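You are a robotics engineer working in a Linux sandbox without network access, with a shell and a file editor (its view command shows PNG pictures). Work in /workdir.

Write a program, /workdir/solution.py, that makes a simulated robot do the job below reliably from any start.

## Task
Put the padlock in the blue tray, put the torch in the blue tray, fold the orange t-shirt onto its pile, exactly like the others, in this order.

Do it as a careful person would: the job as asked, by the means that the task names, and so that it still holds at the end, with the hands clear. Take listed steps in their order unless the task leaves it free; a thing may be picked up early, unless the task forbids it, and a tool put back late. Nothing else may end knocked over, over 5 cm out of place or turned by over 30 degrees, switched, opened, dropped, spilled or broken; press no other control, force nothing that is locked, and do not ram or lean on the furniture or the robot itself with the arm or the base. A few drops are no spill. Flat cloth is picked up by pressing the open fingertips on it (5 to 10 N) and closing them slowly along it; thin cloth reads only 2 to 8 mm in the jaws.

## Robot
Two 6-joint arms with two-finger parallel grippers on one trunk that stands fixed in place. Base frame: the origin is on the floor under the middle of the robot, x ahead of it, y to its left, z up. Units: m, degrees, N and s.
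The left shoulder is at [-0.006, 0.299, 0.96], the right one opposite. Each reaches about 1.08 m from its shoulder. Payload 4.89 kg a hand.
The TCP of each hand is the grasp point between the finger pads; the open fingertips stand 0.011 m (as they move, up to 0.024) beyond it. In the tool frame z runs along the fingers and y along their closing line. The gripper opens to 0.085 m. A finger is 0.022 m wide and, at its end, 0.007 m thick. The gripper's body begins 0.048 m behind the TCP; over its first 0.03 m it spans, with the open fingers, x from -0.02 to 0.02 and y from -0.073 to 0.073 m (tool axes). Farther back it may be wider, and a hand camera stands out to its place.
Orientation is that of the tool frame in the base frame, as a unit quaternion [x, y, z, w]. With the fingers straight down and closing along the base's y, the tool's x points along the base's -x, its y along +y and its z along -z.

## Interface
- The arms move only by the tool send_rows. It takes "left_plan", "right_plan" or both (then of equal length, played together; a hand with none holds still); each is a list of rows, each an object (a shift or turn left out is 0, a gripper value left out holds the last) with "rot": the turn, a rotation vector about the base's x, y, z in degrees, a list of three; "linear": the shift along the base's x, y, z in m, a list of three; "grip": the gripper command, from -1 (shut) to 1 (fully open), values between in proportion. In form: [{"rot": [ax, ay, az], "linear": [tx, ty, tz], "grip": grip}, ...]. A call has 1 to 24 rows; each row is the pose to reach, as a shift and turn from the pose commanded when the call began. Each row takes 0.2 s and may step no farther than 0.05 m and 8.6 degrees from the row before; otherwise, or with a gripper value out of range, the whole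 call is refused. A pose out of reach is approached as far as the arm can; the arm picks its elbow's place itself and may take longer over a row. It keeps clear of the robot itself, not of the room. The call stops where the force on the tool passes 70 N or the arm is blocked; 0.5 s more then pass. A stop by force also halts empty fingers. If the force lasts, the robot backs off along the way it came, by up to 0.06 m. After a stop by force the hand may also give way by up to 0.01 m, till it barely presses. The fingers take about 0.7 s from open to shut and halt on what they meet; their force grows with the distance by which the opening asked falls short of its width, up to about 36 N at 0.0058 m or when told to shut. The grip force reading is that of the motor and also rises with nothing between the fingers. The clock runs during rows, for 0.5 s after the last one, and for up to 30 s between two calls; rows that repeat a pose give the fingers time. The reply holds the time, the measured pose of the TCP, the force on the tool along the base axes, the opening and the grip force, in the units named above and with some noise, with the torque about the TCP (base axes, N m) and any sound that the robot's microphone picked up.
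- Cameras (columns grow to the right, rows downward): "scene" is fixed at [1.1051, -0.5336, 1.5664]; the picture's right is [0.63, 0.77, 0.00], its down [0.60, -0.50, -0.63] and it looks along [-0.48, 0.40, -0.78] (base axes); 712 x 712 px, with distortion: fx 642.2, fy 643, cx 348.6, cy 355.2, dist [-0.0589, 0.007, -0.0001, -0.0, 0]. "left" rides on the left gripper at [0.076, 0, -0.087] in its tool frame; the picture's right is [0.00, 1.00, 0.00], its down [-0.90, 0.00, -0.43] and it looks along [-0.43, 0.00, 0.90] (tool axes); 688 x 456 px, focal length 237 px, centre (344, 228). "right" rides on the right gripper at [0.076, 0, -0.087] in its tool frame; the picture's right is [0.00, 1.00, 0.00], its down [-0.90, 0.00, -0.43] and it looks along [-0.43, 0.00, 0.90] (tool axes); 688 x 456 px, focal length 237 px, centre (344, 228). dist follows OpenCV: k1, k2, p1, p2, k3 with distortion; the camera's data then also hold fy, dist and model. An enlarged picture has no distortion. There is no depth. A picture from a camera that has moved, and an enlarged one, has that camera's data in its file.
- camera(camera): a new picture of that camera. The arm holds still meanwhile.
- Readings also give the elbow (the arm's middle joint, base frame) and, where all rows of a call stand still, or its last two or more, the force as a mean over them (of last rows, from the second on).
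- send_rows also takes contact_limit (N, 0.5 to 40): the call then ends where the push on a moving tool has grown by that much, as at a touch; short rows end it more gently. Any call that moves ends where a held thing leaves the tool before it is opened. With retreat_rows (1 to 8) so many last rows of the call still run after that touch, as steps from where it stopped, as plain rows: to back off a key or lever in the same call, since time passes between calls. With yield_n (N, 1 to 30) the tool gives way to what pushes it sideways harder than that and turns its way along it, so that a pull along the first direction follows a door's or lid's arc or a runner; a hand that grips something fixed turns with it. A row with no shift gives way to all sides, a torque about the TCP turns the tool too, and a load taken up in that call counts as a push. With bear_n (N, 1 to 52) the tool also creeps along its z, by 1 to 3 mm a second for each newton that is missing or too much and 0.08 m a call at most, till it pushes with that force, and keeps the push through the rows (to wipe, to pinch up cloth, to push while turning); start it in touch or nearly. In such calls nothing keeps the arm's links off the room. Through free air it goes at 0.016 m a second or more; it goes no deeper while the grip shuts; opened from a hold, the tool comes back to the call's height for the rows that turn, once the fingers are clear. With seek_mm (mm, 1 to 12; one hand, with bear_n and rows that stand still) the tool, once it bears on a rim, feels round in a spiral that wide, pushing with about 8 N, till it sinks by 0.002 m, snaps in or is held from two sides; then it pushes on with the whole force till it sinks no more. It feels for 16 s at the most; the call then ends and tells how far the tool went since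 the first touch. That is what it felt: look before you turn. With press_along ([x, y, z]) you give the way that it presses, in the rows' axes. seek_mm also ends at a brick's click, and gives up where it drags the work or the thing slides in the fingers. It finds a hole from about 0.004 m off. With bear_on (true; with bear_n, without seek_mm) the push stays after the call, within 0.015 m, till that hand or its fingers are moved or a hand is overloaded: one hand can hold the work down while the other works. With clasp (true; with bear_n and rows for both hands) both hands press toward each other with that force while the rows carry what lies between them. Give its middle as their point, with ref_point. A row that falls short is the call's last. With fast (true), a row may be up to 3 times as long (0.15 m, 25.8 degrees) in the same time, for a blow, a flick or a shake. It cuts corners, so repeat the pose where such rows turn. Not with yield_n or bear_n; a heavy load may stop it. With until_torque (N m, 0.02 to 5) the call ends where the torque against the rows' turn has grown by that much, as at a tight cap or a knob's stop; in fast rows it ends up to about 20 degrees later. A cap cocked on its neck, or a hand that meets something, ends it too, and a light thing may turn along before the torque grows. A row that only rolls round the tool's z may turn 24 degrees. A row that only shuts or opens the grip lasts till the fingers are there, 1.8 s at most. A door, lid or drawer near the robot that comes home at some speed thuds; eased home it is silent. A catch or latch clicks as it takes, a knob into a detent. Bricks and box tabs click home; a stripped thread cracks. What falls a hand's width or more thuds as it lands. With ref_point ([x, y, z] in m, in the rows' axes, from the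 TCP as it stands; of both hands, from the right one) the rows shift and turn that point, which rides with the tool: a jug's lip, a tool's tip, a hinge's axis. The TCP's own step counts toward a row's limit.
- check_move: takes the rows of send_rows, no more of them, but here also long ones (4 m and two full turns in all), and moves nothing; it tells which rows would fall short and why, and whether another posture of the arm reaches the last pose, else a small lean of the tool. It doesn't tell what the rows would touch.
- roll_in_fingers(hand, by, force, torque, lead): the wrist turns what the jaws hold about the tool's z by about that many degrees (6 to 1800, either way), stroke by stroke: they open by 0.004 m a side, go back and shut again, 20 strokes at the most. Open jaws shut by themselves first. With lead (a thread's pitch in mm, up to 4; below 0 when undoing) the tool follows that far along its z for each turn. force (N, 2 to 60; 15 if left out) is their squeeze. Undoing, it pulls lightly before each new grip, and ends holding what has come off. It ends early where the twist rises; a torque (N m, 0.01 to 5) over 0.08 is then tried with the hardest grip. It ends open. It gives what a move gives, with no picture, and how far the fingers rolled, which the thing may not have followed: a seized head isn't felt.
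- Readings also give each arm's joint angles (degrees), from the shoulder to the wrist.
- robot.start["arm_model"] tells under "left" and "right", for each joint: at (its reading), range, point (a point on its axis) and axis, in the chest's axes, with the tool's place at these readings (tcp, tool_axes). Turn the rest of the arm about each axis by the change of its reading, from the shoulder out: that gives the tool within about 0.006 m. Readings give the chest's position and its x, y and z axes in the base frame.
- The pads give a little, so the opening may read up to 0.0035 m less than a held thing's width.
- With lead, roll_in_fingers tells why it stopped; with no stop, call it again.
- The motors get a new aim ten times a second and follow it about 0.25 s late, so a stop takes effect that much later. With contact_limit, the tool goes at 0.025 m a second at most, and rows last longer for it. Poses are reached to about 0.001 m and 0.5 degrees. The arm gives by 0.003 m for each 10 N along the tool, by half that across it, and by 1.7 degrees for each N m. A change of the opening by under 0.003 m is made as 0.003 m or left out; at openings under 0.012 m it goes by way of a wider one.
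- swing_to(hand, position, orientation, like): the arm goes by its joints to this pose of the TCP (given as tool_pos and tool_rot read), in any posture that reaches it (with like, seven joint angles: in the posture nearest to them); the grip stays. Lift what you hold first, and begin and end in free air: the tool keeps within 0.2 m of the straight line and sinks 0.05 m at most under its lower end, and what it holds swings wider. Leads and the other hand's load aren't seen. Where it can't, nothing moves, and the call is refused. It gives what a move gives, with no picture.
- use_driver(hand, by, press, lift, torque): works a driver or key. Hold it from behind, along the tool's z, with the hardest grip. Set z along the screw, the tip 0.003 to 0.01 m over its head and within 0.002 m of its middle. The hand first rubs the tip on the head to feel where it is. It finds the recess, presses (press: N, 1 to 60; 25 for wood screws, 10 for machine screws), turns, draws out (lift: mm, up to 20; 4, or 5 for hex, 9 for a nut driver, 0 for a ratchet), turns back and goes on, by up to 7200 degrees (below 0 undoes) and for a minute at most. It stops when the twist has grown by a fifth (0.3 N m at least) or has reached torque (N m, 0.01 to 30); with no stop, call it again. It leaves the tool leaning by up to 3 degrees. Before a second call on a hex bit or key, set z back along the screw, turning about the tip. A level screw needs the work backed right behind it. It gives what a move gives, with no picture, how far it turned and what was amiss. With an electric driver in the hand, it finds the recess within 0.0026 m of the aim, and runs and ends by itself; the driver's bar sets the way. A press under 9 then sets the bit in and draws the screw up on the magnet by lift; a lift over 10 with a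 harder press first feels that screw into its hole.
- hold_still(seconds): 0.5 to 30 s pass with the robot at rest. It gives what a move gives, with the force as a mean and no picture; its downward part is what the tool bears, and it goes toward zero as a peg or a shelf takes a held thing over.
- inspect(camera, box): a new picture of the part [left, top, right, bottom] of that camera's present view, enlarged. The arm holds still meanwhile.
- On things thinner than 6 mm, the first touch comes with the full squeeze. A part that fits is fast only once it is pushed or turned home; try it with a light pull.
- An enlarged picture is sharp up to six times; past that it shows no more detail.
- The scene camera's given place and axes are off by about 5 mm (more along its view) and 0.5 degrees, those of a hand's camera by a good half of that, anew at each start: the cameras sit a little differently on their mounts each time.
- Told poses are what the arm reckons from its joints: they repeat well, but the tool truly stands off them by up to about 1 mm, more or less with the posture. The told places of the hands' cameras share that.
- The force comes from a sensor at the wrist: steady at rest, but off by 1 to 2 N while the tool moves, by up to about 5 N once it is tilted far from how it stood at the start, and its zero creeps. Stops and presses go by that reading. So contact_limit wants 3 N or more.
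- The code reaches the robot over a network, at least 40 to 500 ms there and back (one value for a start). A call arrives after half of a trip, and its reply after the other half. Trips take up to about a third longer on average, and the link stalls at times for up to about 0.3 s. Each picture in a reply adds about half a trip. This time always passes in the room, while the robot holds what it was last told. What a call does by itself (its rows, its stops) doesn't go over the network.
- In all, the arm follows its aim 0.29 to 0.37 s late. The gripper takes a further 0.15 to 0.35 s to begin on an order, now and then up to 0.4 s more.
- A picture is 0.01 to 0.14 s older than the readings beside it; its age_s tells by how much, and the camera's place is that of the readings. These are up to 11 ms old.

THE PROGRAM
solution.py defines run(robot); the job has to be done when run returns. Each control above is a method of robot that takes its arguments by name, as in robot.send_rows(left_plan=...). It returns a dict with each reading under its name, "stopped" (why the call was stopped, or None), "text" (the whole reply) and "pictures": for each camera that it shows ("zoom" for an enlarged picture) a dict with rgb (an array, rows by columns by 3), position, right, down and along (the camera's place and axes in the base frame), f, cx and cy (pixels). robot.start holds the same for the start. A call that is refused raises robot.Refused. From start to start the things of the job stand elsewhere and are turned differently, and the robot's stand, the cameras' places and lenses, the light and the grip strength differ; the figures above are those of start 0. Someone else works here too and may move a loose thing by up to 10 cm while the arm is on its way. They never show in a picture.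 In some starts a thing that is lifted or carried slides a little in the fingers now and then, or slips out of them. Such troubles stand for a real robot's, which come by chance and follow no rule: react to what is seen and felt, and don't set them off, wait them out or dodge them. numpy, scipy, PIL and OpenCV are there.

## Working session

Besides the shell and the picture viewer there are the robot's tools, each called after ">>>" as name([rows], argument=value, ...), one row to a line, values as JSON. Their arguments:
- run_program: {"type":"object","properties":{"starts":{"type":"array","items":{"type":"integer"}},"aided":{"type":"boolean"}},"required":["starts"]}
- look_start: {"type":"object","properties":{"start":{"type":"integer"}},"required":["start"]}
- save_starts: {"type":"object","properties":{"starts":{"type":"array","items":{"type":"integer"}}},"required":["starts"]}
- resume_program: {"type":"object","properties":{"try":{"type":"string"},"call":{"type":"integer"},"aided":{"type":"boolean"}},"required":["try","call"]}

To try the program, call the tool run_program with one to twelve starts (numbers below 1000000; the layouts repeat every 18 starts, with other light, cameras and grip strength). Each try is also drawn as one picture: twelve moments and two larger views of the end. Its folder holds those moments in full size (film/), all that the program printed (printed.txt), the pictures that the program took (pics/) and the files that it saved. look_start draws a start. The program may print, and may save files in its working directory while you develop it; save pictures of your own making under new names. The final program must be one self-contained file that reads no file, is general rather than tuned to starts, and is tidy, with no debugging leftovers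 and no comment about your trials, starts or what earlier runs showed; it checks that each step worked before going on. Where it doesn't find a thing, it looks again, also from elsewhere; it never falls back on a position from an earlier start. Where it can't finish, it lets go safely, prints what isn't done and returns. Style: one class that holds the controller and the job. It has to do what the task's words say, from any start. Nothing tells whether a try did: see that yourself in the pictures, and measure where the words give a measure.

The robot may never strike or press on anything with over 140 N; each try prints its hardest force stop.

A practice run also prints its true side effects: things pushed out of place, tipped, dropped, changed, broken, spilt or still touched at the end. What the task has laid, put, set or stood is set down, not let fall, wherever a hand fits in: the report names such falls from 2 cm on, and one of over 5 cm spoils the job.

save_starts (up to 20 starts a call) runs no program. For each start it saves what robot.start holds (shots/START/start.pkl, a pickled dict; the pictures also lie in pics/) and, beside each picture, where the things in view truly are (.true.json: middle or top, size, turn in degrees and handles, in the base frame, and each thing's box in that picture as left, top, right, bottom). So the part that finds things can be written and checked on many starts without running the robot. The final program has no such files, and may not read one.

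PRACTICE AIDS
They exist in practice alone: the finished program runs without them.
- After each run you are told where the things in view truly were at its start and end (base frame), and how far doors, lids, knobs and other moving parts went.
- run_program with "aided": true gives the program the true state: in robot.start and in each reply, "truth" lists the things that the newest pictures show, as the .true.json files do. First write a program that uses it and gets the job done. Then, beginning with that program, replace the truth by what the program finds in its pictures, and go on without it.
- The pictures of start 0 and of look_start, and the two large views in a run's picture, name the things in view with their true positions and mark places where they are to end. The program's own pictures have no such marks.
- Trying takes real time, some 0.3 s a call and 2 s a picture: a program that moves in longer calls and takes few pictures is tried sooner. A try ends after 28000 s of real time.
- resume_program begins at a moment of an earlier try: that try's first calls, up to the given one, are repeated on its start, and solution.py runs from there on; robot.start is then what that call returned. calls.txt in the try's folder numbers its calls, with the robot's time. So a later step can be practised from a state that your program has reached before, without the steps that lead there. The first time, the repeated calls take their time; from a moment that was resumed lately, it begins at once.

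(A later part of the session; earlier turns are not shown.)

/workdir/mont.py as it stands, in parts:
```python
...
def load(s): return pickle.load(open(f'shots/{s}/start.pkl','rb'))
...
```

View /workdir/view/scene0.png

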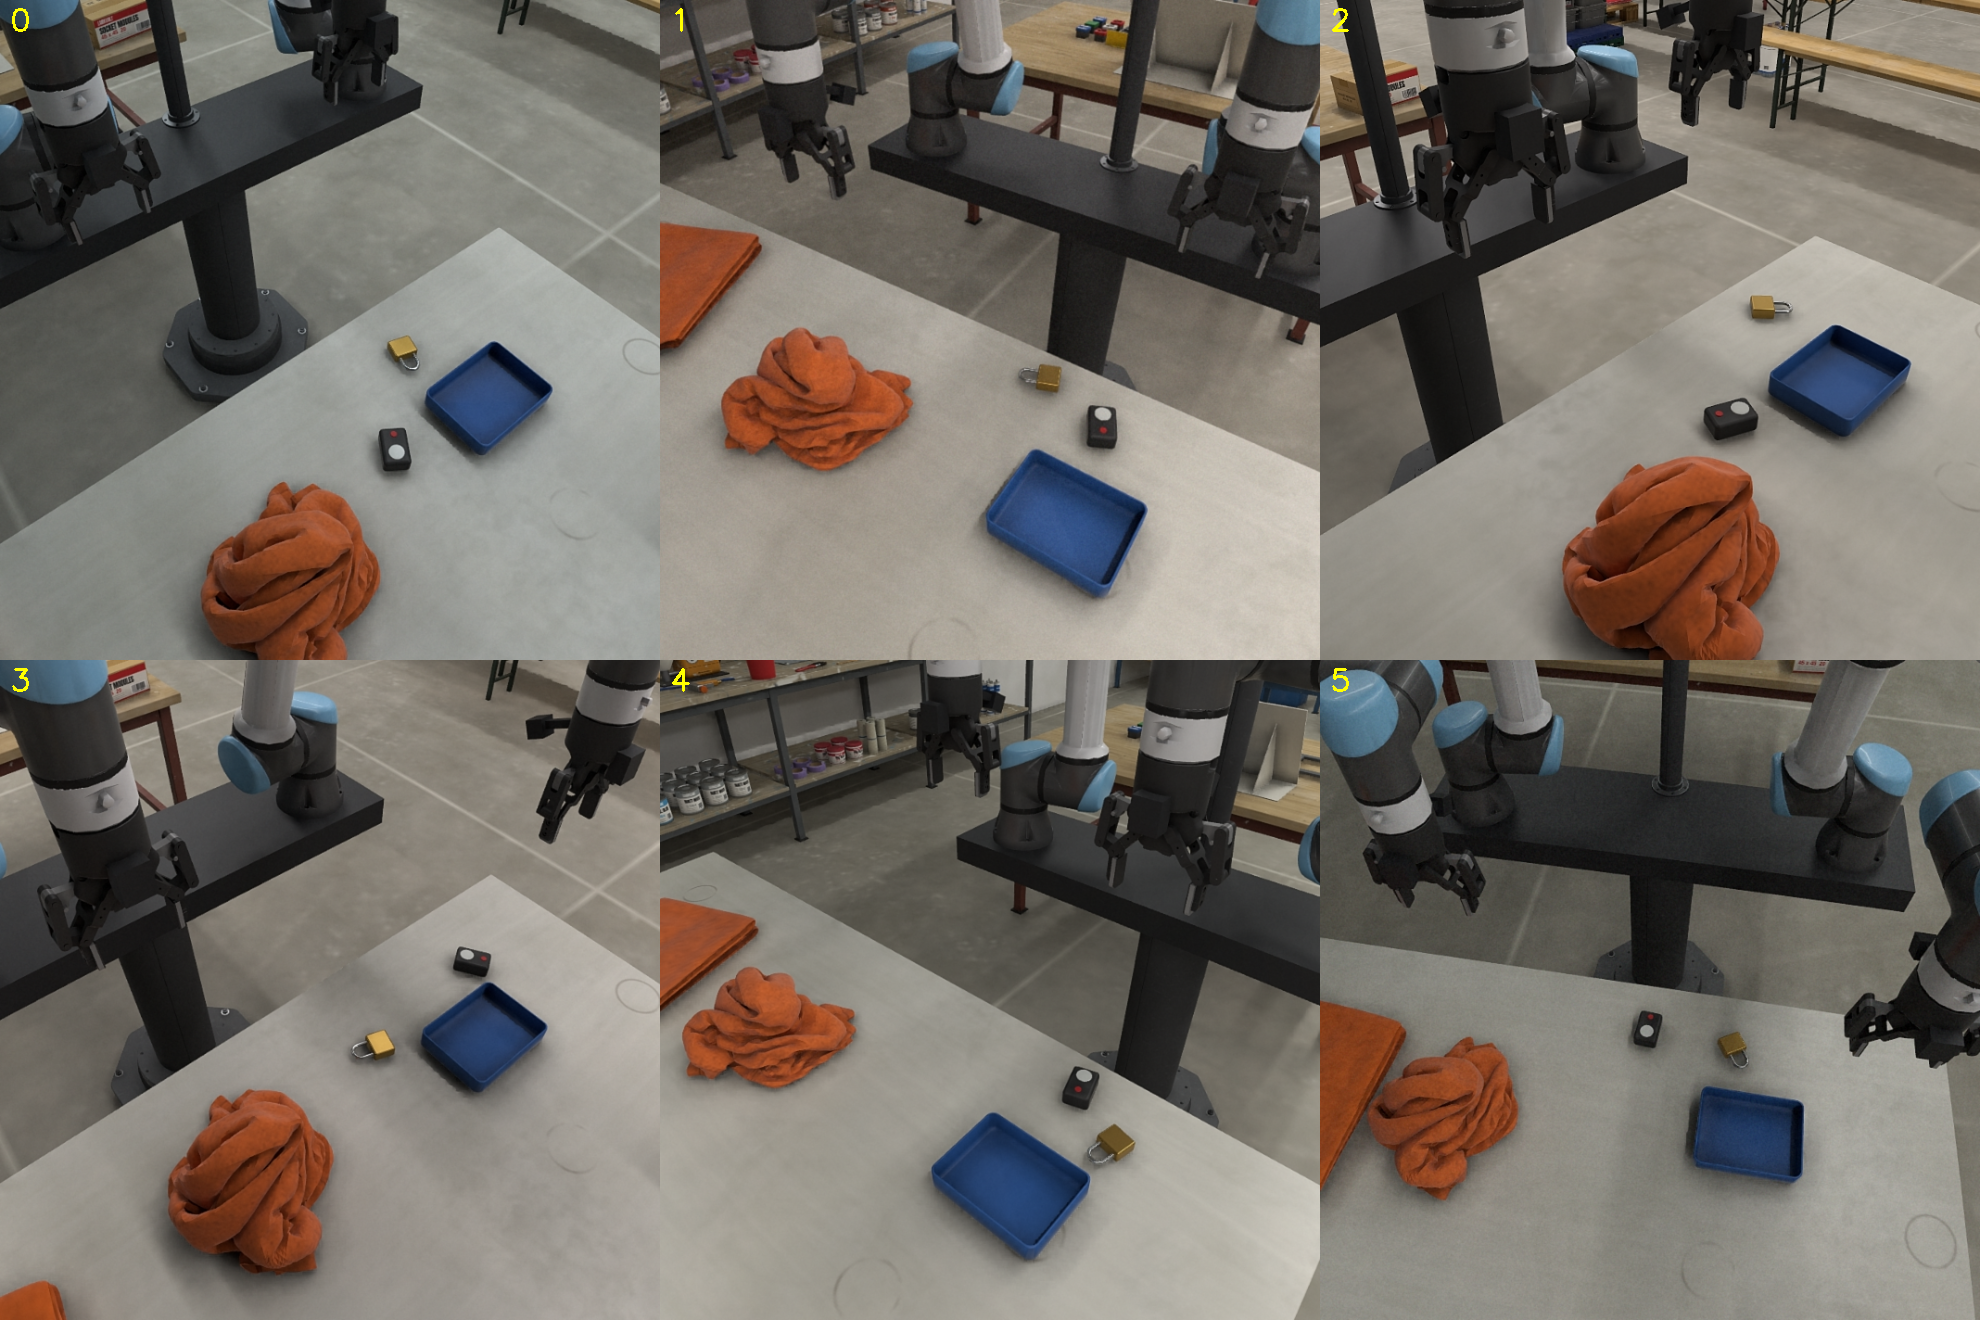

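View /workdir/view/scene1.png

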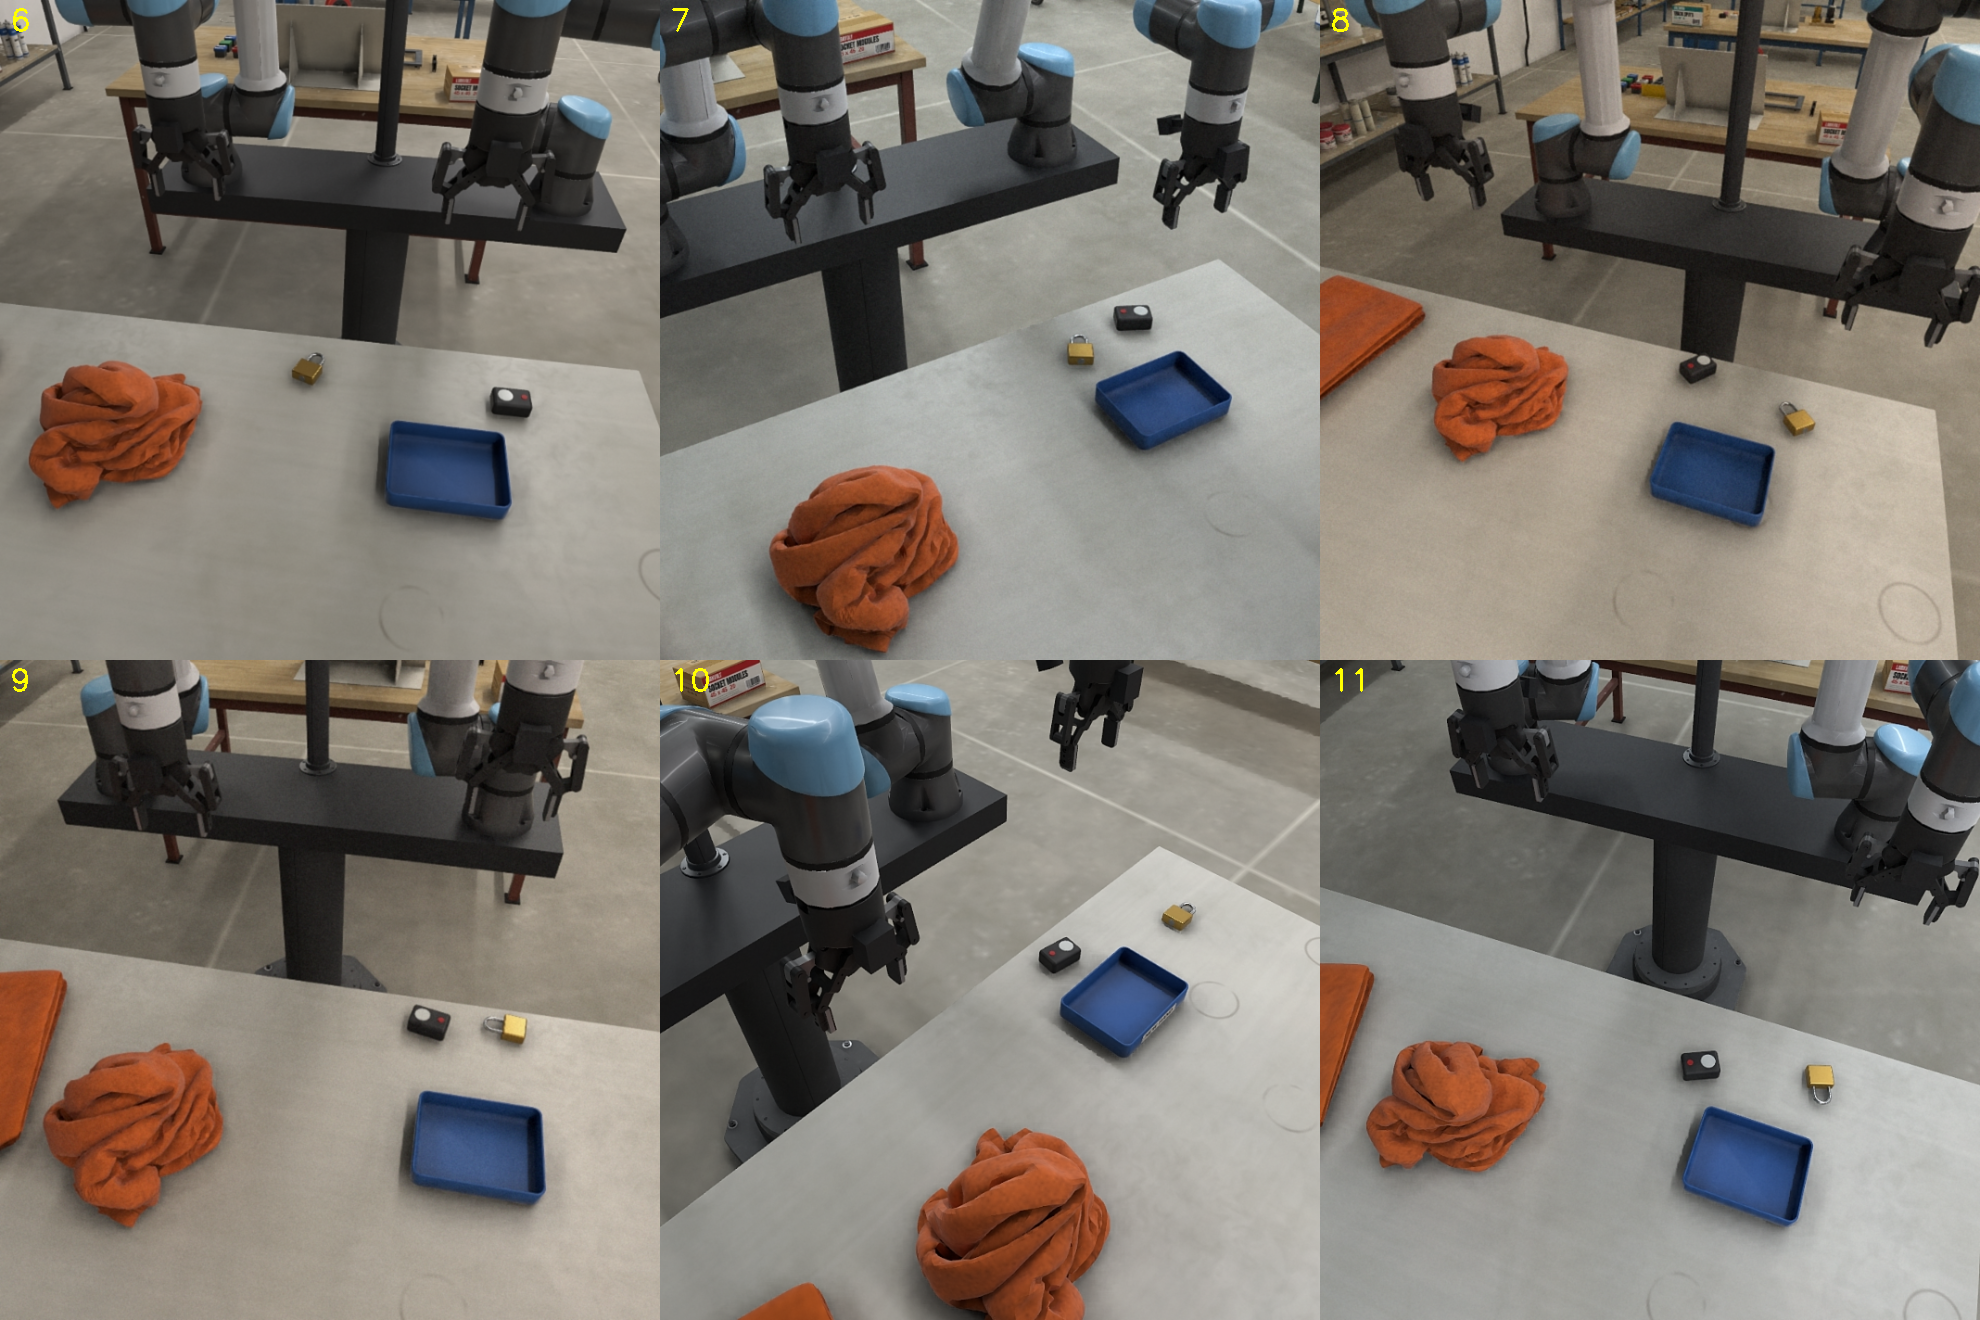

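View /workdir/view/scene2.png

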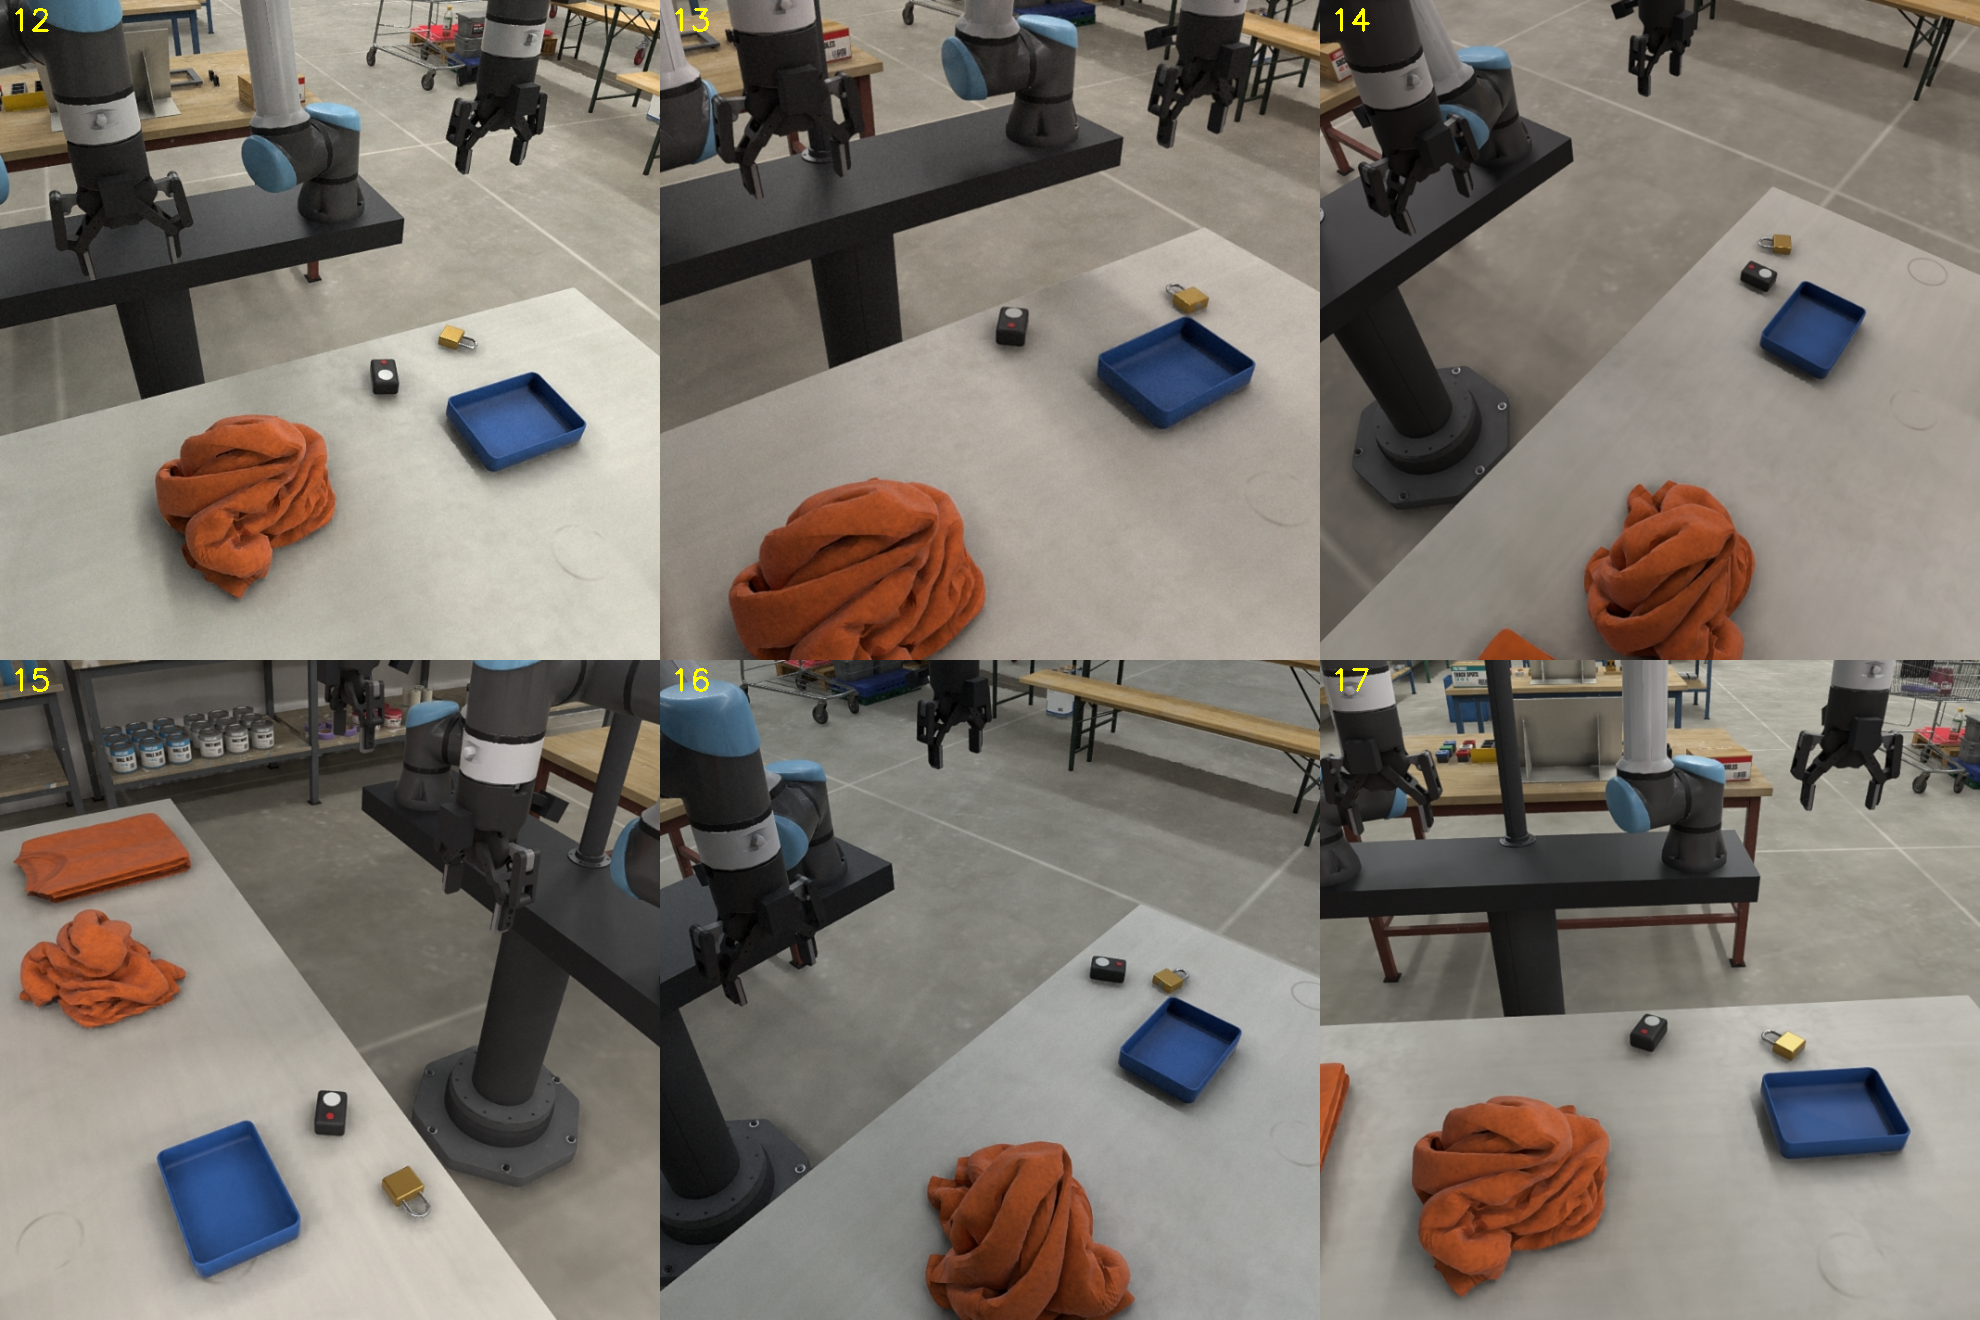

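```bash
cd /workdir; python3 -c "
import json,pickle
for s in range(18):
    T={}
    for c in ['scene','left','right']:
        t=json.load(open(f'/workdir/shots/{s}/pics/000_{c}.true.json'))
        for th in t['things']: T[th['name']]=th
    d=pickle.load(open(f'shots/{s}/start.pkl','rb'))
    print('---',s,'cam',d['pictures']['scene']['position'],d['pictures']['scene']['along'],d['pictures']['scene']['f'],d['pictures']['scene']['rgb'].shape,d['pictures']['left']['f'],d['chest position'],d['left_tool_pos'],d['right_tool_pos'])
    for n,th in T.items():
        print('   ',n,{k:v for k,v in th.items() if k in('centre','yaw','top','lies_open','neck','top_z')})
"
```

```text
--- 0 cam [ 1.1051 -0.5336  1.5664] [-0.4833  0.3966 -0.7805] 642.2 (712, 712, 3) 237.2 [-0.0001, -0.0001, 0.96] [0.4718, 0.0399, 1.1021] [0.4985, -0.3828, 1.0851]
    padlock {'centre': [0.725, -0.042, 0.749], 'yaw': -107.0}
    blue tray inside {'top': [0.87, 0.0, 0.744], 'yaw': -90.0}
    torch {'centre': [0.843, -0.181, 0.754], 'yaw': -125.0}
    orange t-shirt {'centre': [0.901, -0.423, 0.781], 'top_z': 0.881, 'lies_open': 0.13, 'neck': [1.033, -0.471, 0.749]}
--- 1 cam [1.1516 0.409  1.432 ] [-0.6252 -0.4006 -0.6698] 635.3 (712, 712, 3) 237.2 [0.0, -0.0001, 0.9599] [0.5137, 0.3476, 1.0341] [0.6513, -0.1886, 1.0297]
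    padlock {'centre': [0.566, 0.148, 0.749], 'yaw': -159.0}
    blue tray inside {'top': [0.77, 0.3, 0.744], 'yaw': -90.0}
    torch {'centre': [0.607, 0.275, 0.754], 'yaw': 115.0}
    orange t-shirt {'centre': [0.8, -0.106, 0.781], 'top_z': 0.881, 'lies_open': 0.13, 'neck': [0.927, -0.166, 0.749]}
    blue tray {'centre': [0.77, 0.3, 0.757], 'yaw': -90.0}
--- 2 cam [ 1.0799 -0.4949  1.3744] [-0.5656  0.5627 -0.6029] 729.2 (712, 712, 3) 237.2 [-0.0001, 0.0001, 0.9601] [0.5309, 0.18, 1.0814] [0.5939, -0.1936, 1.0734]
    padlock {'centre': [0.595, 0.281, 0.749], 'yaw': -47.0}
    blue tray inside {'top': [0.77, 0.2, 0.744], 'yaw': -90.0}
    torch {'centre': [0.712, 0.032, 0.754], 'yaw': -24.0}
    orange t-shirt {'centre': [0.809, -0.181, 0.781], 'top_z': 0.881, 'lies_open': 0.13, 'neck': [0.942, -0.224, 0.749]}
    blue tray {'centre': [0.77, 0.2, 0.757], 'yaw': -90.0}
--- 3 cam [ 0.9827 -0.3095  1.5393] [-0.4926  0.4061 -0.7697] 632.2 (712, 712, 3) 237.2 [-0.0001, 0.0, 0.96] [0.6715, 0.3808, 1.0826] [0.531, -0.1787, 1.1114]
    padlock {'centre': [0.617, 0.096, 0.749], 'yaw': 162.0}
    blue tray inside {'top': [0.72, 0.25, 0.744], 'yaw': -90.0}
    torch {'centre': [0.599, 0.362, 0.754], 'yaw': 121.0}
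    orange t-shirt {'centre': [0.678, -0.18, 0.781], 'top_z': 0.881, 'lies_open': 0.13, 'neck': [0.818, -0.188, 0.749]}
    blue tray {'centre': [0.72, 0.25, 0.757], 'yaw': -90.0}
--- 4 cam [1.1608 0.4057 1.4296] [-0.5846 -0.5101 -0.6309] 630.8 (712, 712, 3) 237.2 [-0.0001, 0.0001, 0.9599] [0.6086, 0.1766, 1.1044] [0.5259, -0.1937, 1.1187]
    padlock {'centre': [0.689, 0.217, 0.749], 'yaw': -103.0}
    blue tray inside {'top': [0.82, 0.15, 0.744], 'yaw': -90.0}
    torch {'centre': [0.624, 0.13, 0.754], 'yaw': 106.0}
    orange t-shirt {'centre': [0.863, -0.338, 0.781], 'top_z': 0.881, 'lies_open': 0.13, 'neck': [0.999, -0.371, 0.749]}
    blue tray {'centre': [0.82, 0.15, 0.757], 'yaw': -90.0}
--- 5 cam [1.0396 0.1331 1.6439] [-0.5309 -0.0887 -0.8428] 601.7 (712, 712, 3) 237.2 [-0.0001, -0.0, 0.9599] [0.699, 0.3762, 1.0567] [0.5858, -0.2321, 1.0757]
    padlock {'centre': [0.571, 0.218, 0.749], 'yaw': -58.0}
    blue tray inside {'top': [0.72, 0.25, 0.744], 'yaw': -90.0}
    torch {'centre': [0.554, 0.056, 0.754], 'yaw': -94.0}
    orange t-shirt {'centre': [0.771, -0.252, 0.781], 'top_z': 0.881, 'lies_open': 0.13, 'neck': [0.906, -0.213, 0.749]}
    blue tray {'centre': [0.72, 0.25, 0.757], 'yaw': -90.0}
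--- 6 cam [1.3148 0.0371 1.4487] [-0.7332 -0.1103 -0.671 ] 612.5 (712, 712, 3) 237.2 [0.0, -0.0001, 0.96] [0.6387, 0.155, 1.0661] [0.5716, -0.275, 1.0347]
    padlock {'centre': [0.636, -0.077, 0.749], 'yaw': 71.0}
    blue tray inside {'top': [0.82, 0.15, 0.744], 'yaw': -90.0}
    torch {'centre': [0.674, 0.257, 0.754], 'yaw': -180.0}
    orange t-shirt {'centre': [0.823, -0.354, 0.781], 'top_z': 0.881, 'lies_open': 0.13, 'neck': [0.959, -0.39, 0.749]}
    blue tray {'centre': [0.82, 0.15, 0.757], 'yaw': -90.0}
--- 7 cam [ 1.4491 -0.474   1.6379] [-0.6806  0.3726 -0.6308] 902.1 (712, 712, 3) 237.2 [-0.0002, -0.0001, 0.9599] [0.6966, 0.2742, 1.0278] [0.5721, -0.2196, 1.089]
    padlock {'centre': [0.6, 0.162, 0.749], 'yaw': 60.0}
    blue tray inside {'top': [0.77, 0.2, 0.744], 'yaw': -90.0}
    torch {'centre': [0.583, 0.282, 0.754], 'yaw': -26.0}
    orange t-shirt {'centre': [0.807, -0.305, 0.781], 'top_z': 0.881, 'lies_open': 0.13, 'neck': [0.942, -0.341, 0.749]}
    blue tray {'centre': [0.77, 0.2, 0.757], 'yaw': -90.0}
--- 8 cam [1.2057 0.2011 1.4372] [-0.723  -0.2536 -0.6426] 562.4 (712, 712, 3) 237.2 [-0.0, 0.0, 0.9601] [0.6642, 0.3231, 1.0517] [0.6133, -0.3075, 1.0919]
    padlock {'centre': [0.558, 0.255, 0.749], 'yaw': 131.0}
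    blue tray inside {'top': [0.72, 0.15, 0.744], 'yaw': -90.0}
    torch {'centre': [0.503, 0.069, 0.754], 'yaw': 50.0}
    orange t-shirt {'centre': [0.686, -0.25, 0.781], 'top_z': 0.881, 'lies_open': 0.13, 'neck': [0.826, -0.242, 0.749]}
    blue tray {'centre': [0.72, 0.15, 0.757], 'yaw': -90.0}
--- 9 cam [1.236  0.2684 1.4937] [-0.663  -0.1299 -0.7373] 643.1 (712, 712, 3) 237.2 [-0.0003, -0.0001, 0.9599] [0.5388, 0.3708, 1.1007] [0.555, -0.0783, 1.0335]
    padlock {'centre': [0.597, 0.438, 0.749], 'yaw': 174.0}
    blue tray inside {'top': [0.82, 0.4, 0.744], 'yaw': -90.0}
    torch {'centre': [0.614, 0.319, 0.754], 'yaw': 168.0}
    orange t-shirt {'centre': [0.876, -0.068, 0.781], 'top_z': 0.881, 'lies_open': 0.13, 'neck': [1.011, -0.028, 0.749]}
--- 10 cam [ 0.9415 -0.3201  1.5026] [-0.4681  0.4774 -0.7436] 687.0 (712, 712, 3) 237.2 [0.0001, 0.0, 0.9601] [0.4818, 0.3631, 1.0851] [0.5525, -0.0981, 1.0128]
    padlock {'centre': [0.602, 0.542, 0.749], 'yaw': -1.0}
    blue tray inside {'top': [0.65, 0.294, 0.744], 'yaw': 90.0}
    torch {'centre': [0.513, 0.304, 0.754], 'yaw': -10.0}
    orange t-shirt {'centre': [0.771, -0.096, 0.781], 'top_z': 0.881, 'lies_open': 0.13, 'neck': [0.899, -0.153, 0.749]}
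    blue tray {'centre': [0.65, 0.294, 0.757], 'yaw': 90.0}
--- 11 cam [1.1229 0.2982 1.608 ] [-0.5349 -0.2004 -0.8208] 613.3 (712, 712, 3) 237.2 [-0.0, 0.0001, 0.9599] [0.5326, 0.4277, 1.0589] [0.5491, -0.1108, 1.121]
    padlock {'centre': [0.65, 0.431, 0.749], 'yaw': -72.0}
    blue tray inside {'top': [0.82, 0.35, 0.744], 'yaw': -90.0}
    torch {'centre': [0.684, 0.235, 0.754], 'yaw': 25.0}
    orange t-shirt {'centre': [0.884, -0.112, 0.781], 'top_z': 0.881, 'lies_open': 0.13, 'neck': [1.01, -0.174, 0.749]}
    blue tray {'centre': [0.82, 0.35, 0.757], 'yaw': -90.0}
--- 12 cam [ 1.17   -0.0436  1.4184] [-0.7238  0.2904 -0.6259] 636.9 (712, 712, 3) 237.2 [-0.0001, -0.0, 0.9601] [0.5098, 0.4816, 1.08] [0.5596, -0.0367, 1.0598]
    padlock {'centre': [0.52, 0.48, 0.749], 'yaw': -51.0}
    blue tray inside {'top': [0.72, 0.45, 0.744], 'yaw': -90.0}
    torch {'centre': [0.558, 0.31, 0.754], 'yaw': -110.0}
    orange t-shirt {'centre': [0.695, 0.035, 0.781], 'top_z': 0.881, 'lies_open': 0.13, 'neck': [0.826, -0.017, 0.749]}
    blue tray {'centre': [0.72, 0.45, 0.757], 'yaw': -90.0}
--- 13 cam [ 1.1838 -0.4523  1.3659] [-0.6668  0.4338 -0.606 ] 765.5 (712, 712, 3) 237.2 [-0.0, 0.0002, 0.9602] [0.5814, 0.2612, 1.0151] [0.5065, -0.2406, 1.05]
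    padlock {'centre': [0.593, 0.296, 0.749], 'yaw': 86.0}
    blue tray inside {'top': [0.72, 0.15, 0.744], 'yaw': -90.0}
    torch {'centre': [0.522, 0.027, 0.754], 'yaw': 49.0}
    orange t-shirt {'centre': [0.791, -0.339, 0.781], 'top_z': 0.881, 'lies_open': 0.13, 'neck': [0.924, -0.386, 0.749]}
    blue tray {'centre': [0.72, 0.15, 0.757], 'yaw': -90.0}
--- 14 cam [ 1.0253 -0.307   1.5537] [-0.3829  0.5104 -0.77  ] 624.2 (712, 712, 3) 237.2 [-0.0001, -0.0002, 0.9602] [0.4618, 0.4872, 1.0604] [0.4741, -0.0079, 1.1012]
    padlock {'centre': [0.702, 0.565, 0.749], 'yaw': 120.0}
    blue tray inside {'top': [0.87, 0.4, 0.744], 'yaw': -90.0}
    torch {'centre': [0.725, 0.459, 0.754], 'yaw': -88.0}
    orange t-shirt {'centre': [0.916, -0.107, 0.781], 'top_z': 0.881, 'lies_open': 0.13, 'neck': [1.045, -0.162, 0.749]}
--- 15 cam [0.9598 0.8533 1.4463] [-0.3362 -0.701  -0.629 ] 690.5 (712, 712, 3) 237.2 [0.0001, 0.0002, 0.9599] [0.5323, 0.3692, 1.0638] [0.4727, -0.0419, 1.1216]
    padlock {'centre': [0.667, 0.497, 0.749], 'yaw': 3.0}
    blue tray inside {'top': [0.87, 0.4, 0.744], 'yaw': -90.0}
    torch {'centre': [0.697, 0.339, 0.754], 'yaw': 149.0}
    orange t-shirt {'centre': [0.923, -0.108, 0.781], 'top_z': 0.881, 'lies_open': 0.13, 'neck': [1.062, -0.127, 0.749]}
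--- 16 cam [ 1.0915 -0.2378  1.466 ] [-0.4923  0.5792 -0.6497] 691.2 (712, 712, 3) 237.2 [0.0, -0.0002, 0.9599] [0.3927, 0.514, 1.1006] [0.5601, 0.0305, 1.0276]
    padlock {'centre': [0.776, 0.66, 0.749], 'yaw': -14.0}
    blue tray inside {'top': [0.87, 0.5, 0.744], 'yaw': -90.0}
    torch {'centre': [0.676, 0.597, 0.754], 'yaw': 118.0}
    orange t-shirt {'centre': [0.881, 0.082, 0.781], 'top_z': 0.881, 'lies_open': 0.13, 'neck': [1.018, 0.113, 0.749]}
--- 17 cam [1.3748 0.1988 1.369 ] [-0.8183  0.0563 -0.572 ] 658.5 (712, 712, 3) 237.2 [-0.0002, -0.0, 0.96] [0.551, 0.5427, 1.0953] [0.5545, -0.0807, 1.0814]
    padlock {'centre': [0.66, 0.472, 0.749], 'yaw': 133.0}
    blue tray inside {'top': [0.82, 0.5, 0.744], 'yaw': -90.0}
    torch {'centre': [0.627, 0.266, 0.754], 'yaw': 61.0}
    orange t-shirt {'centre': [0.901, 0.072, 0.781], 'top_z': 0.881, 'lies_open': 0.13, 'neck': [1.034, 0.027, 0.749]}
    blue tray {'centre': [0.82, 0.5, 0.757], 'yaw': -90.0}
```

```bash
cd /workdir; cat > mont2.py <<'E'
import pickle, numpy as np, cv2
from PIL import Image
def load(s): return pickle.load(open(f'shots/{s}/start.pkl','rb'))
ims=[]
for s in range(18):
    d=load(s); im=d['pictures']['right']['rgb'].copy()
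    im=cv2.resize(im[100:],(500,259),interpolation=cv2.INTER_AREA)
    cv2.putText(im,str(s),(10,30),0,1,(255,255,0),2); ims.append(im)
Image.fromarray(np.vstack([np.hstack(ims[i:i+3]) for i in range(0,18,3)])).save(f'view/right.png')
E
python3 mont2.py
```

```text
(no output)
```

View /workdir/view/right.png

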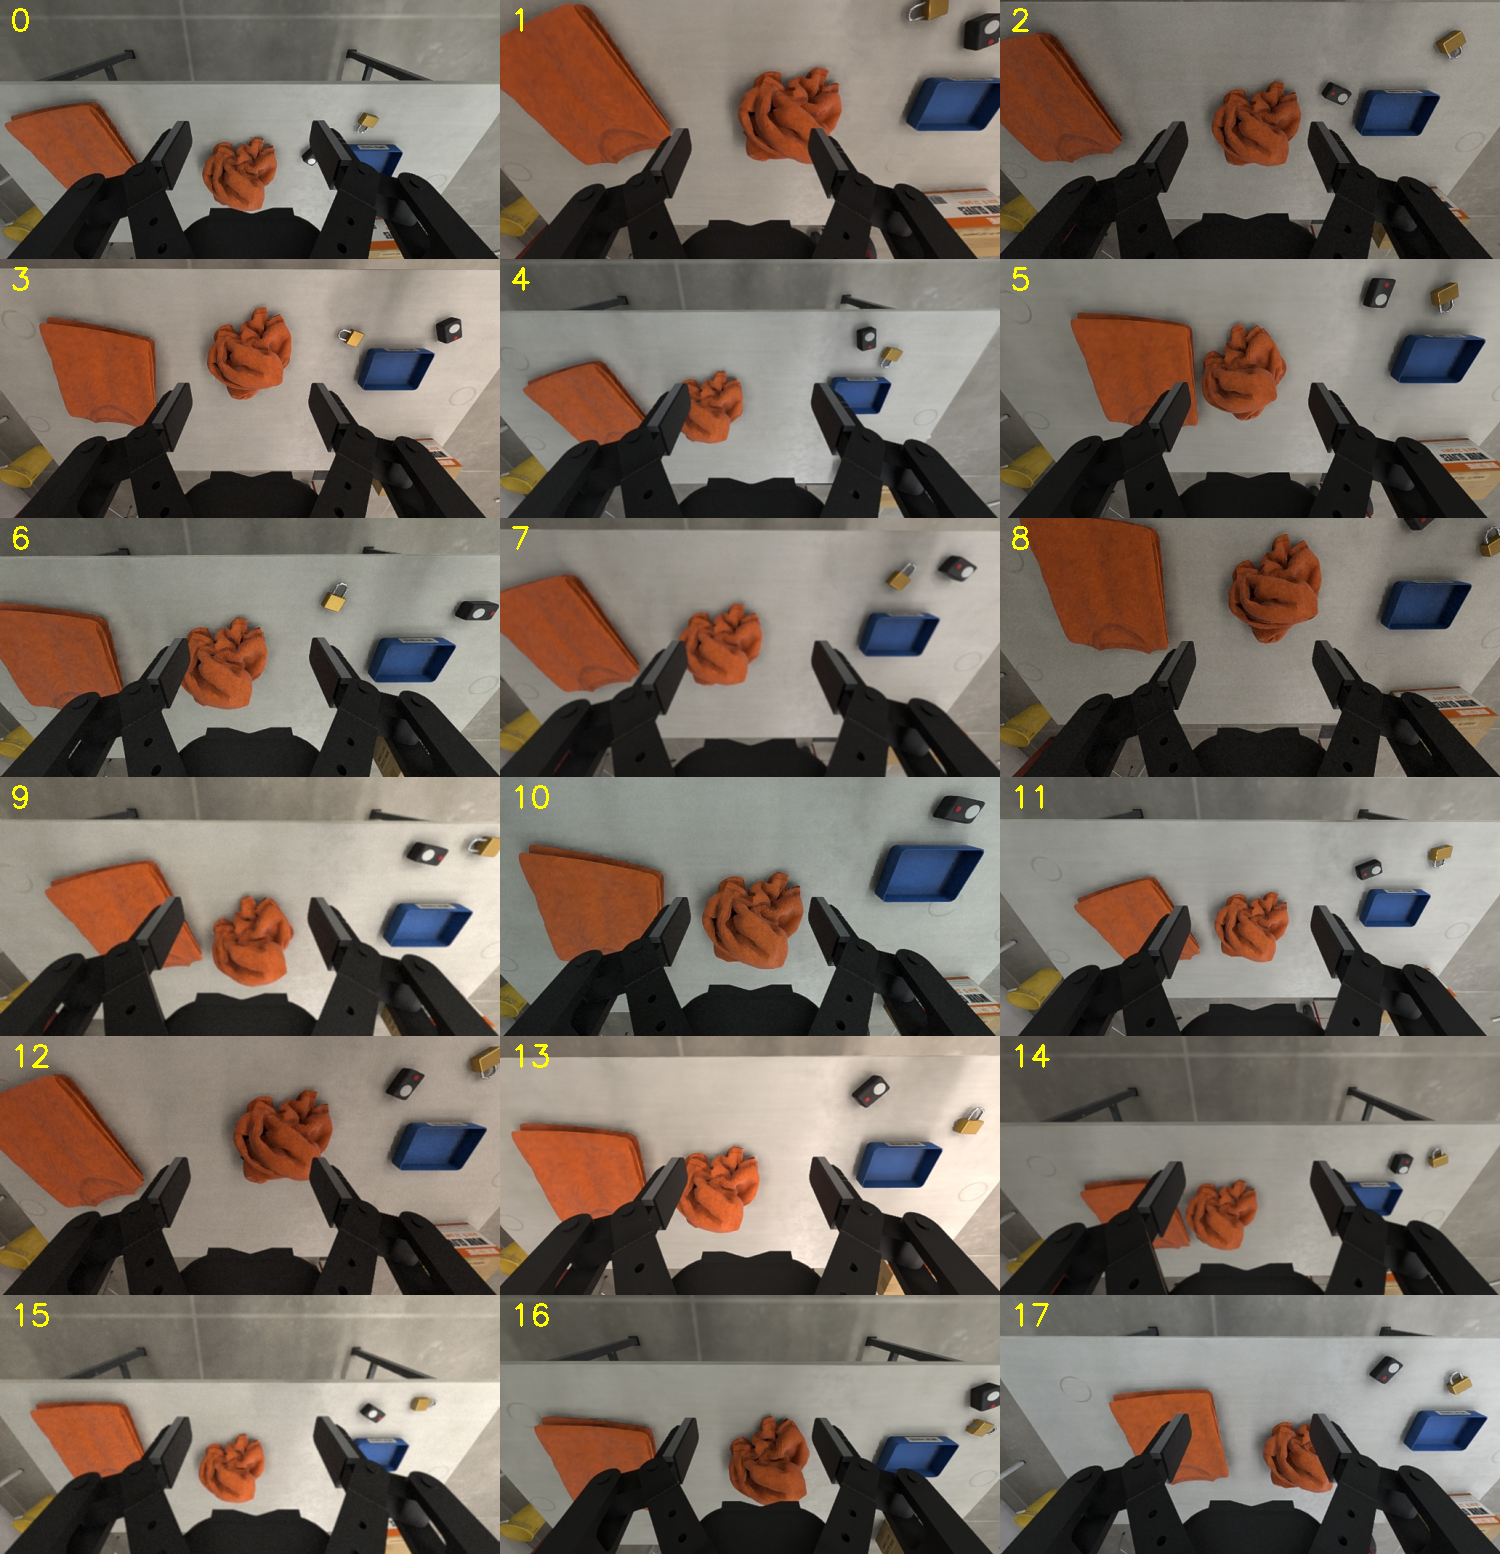

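>>> look_start(start=15)

```text
time_s: 0.0
left_tool_pos: [0.5323, 0.3692, 1.0638]
left_tool_rot: [0.0, 1.0, 0.0, 0.0]
left_contact_force: [0.0, 0.0, 0.0]
left_torque: [0.0, 0.0, 0.0]
left_gripper_width: 0.0853
left_grasp_force: 0.1
left_joint angles: [-10.3, -3.8, 0.0, 105.3, 101.5, 90.0, -10.3]
left_elbow: [0.0329, 0.4081, 1.384]
right_tool_pos: [0.4727, -0.0419, 1.1216]
right_tool_rot: [0.0, 1.0, 0.0, 0.0]
right_contact_force: [0.0, 0.0, 0.0]
right_torque: [0.0, 0.0, 0.0]
right_gripper_width: 0.0853
right_grasp_force: 0.0
right_joint angles: [28.7, 7.0, 0.0, 85.7, 92.7, 90.0, 28.7]
right_elbow: [0.1021, -0.389, 1.3818]
chest position: [0.0001, 0.0002, 0.9599]
chest axes: [[1.0, 0.0, 0.0], [0.0, 1.0, 0.0], [0.0, 0.0, 1.0]]
pictures: runs/002_start15/pics/000_scene.png, runs/002_start15/pics/000_right.png, runs/002_start15/pics/000_left.png
```

View /workdir/runs/002_start15/pics/000_scene.png

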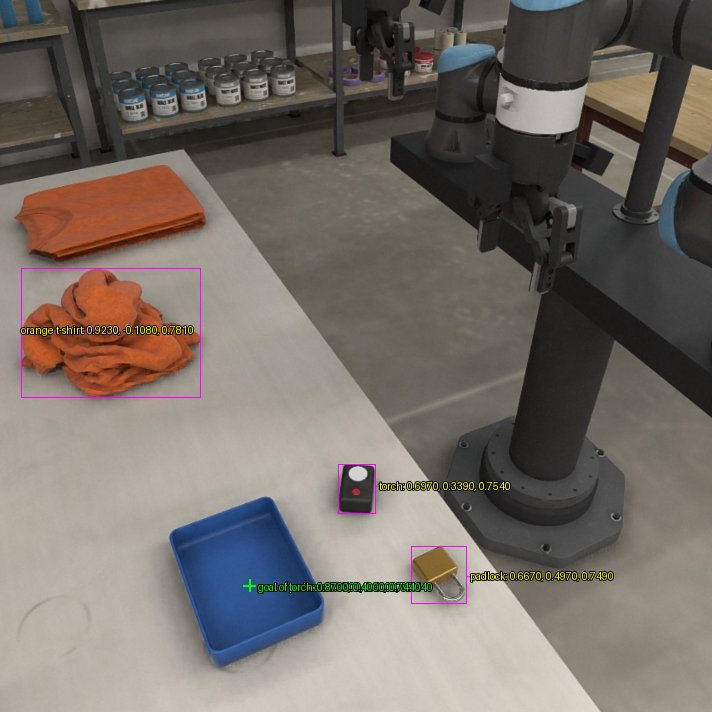

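```bash
cd /workdir; cat > geo.py <<'E'
import pickle, json, numpy as np, cv2
from PIL import Image
def load(s): return pickle.load(open(f'/workdir/shots/{s}/start.pkl','rb'))
def loadpic(path):
    p=json.load(open(path[:-4]+'.json')); p['rgb']=np.array(Image.open(path).convert('RGB')); return p
def project(p,P):
    P=np.asarray(P,float)-np.array(p['position'])
    z=P@np.array(p['along']); zz=np.maximum(z,1e-3); x=P@np.array(p['right'])/zz; y=P@np.array(p['down'])/zz
    if 'dist' in p:
        k1,k2,p1,p2,k3=p['dist']; r2=np.minimum(x*x+y*y,3); g=1+k1*r2+k2*r2**2+k3*r2**3
        x,y=x*g+2*p1*x*y+p2*(r2+2*x*x),y*g+p1*(r2+2*y*y)+2*p2*x*y
    u=p['cx']+p['f']*x; v=p['cy']+p.get('fy',p['f'])*y
    u=np.where(z>1e-3,u,-1e4); 
    return np.stack([u,v],-1)
def ortho(p,x0,x1,y0,y1,res,z=0.74):
    xs=np.arange(x1,x0,-res); ys=np.arange(y1,y0,-res)
    X,Y=np.meshgrid(xs,ys,indexing='ij')
    uv=project(p,np.stack([X,Y,np.full_like(X,z)],-1)).astype(np.float32)
    return cv2.remap(p['rgb'],uv[...,0]-.5,uv[...,1]-.5,cv2.INTER_LINEAR)
def grid(im,x0,x1,y0,y1,res,step=0.1):
    im=im.copy()
    for x in np.arange(np.ceil(x0/step)*step,x1,step):
        r=int(round((x1-x)/res)); im[min(r,im.shape[0]-1),::4]=(0,255,255); cv2.putText(im,f'{x:.1f}',(2,r),0,.4,(255,255,0),1)
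    for y in np.arange(np.ceil(y0/step)*step,y1,step):
        c=int(round((y1-y)/res)); im[::4,min(c,im.shape[1]-1)]=(0,255,255); cv2.putText(im,f'{y:.1f}',(c,12),0,.4,(255,255,0),1)
    return im
E
python3 -c "
from geo import *
ims=[]
B=(0.35,1.5,-1.3,0.9,0.0025)
for s in [0,3,8,16,5,12]:
    d=load(s)
    a=ortho(d['pictures']['right'],*B); b=ortho(d['pictures']['left'],*B); c=ortho(d['pictures']['scene'],*B)
    m=np.maximum(a,b)
    im=grid(m,*B); cv2.putText(im,str(s),(40,50),0,1,(255,255,0),2); ims.append(im)
Image.fromarray(np.vstack([np.hstack(ims[i:i+2]) for i in (0,2,4)])).save('view/o.png')
"
```

```text
(no output)
```

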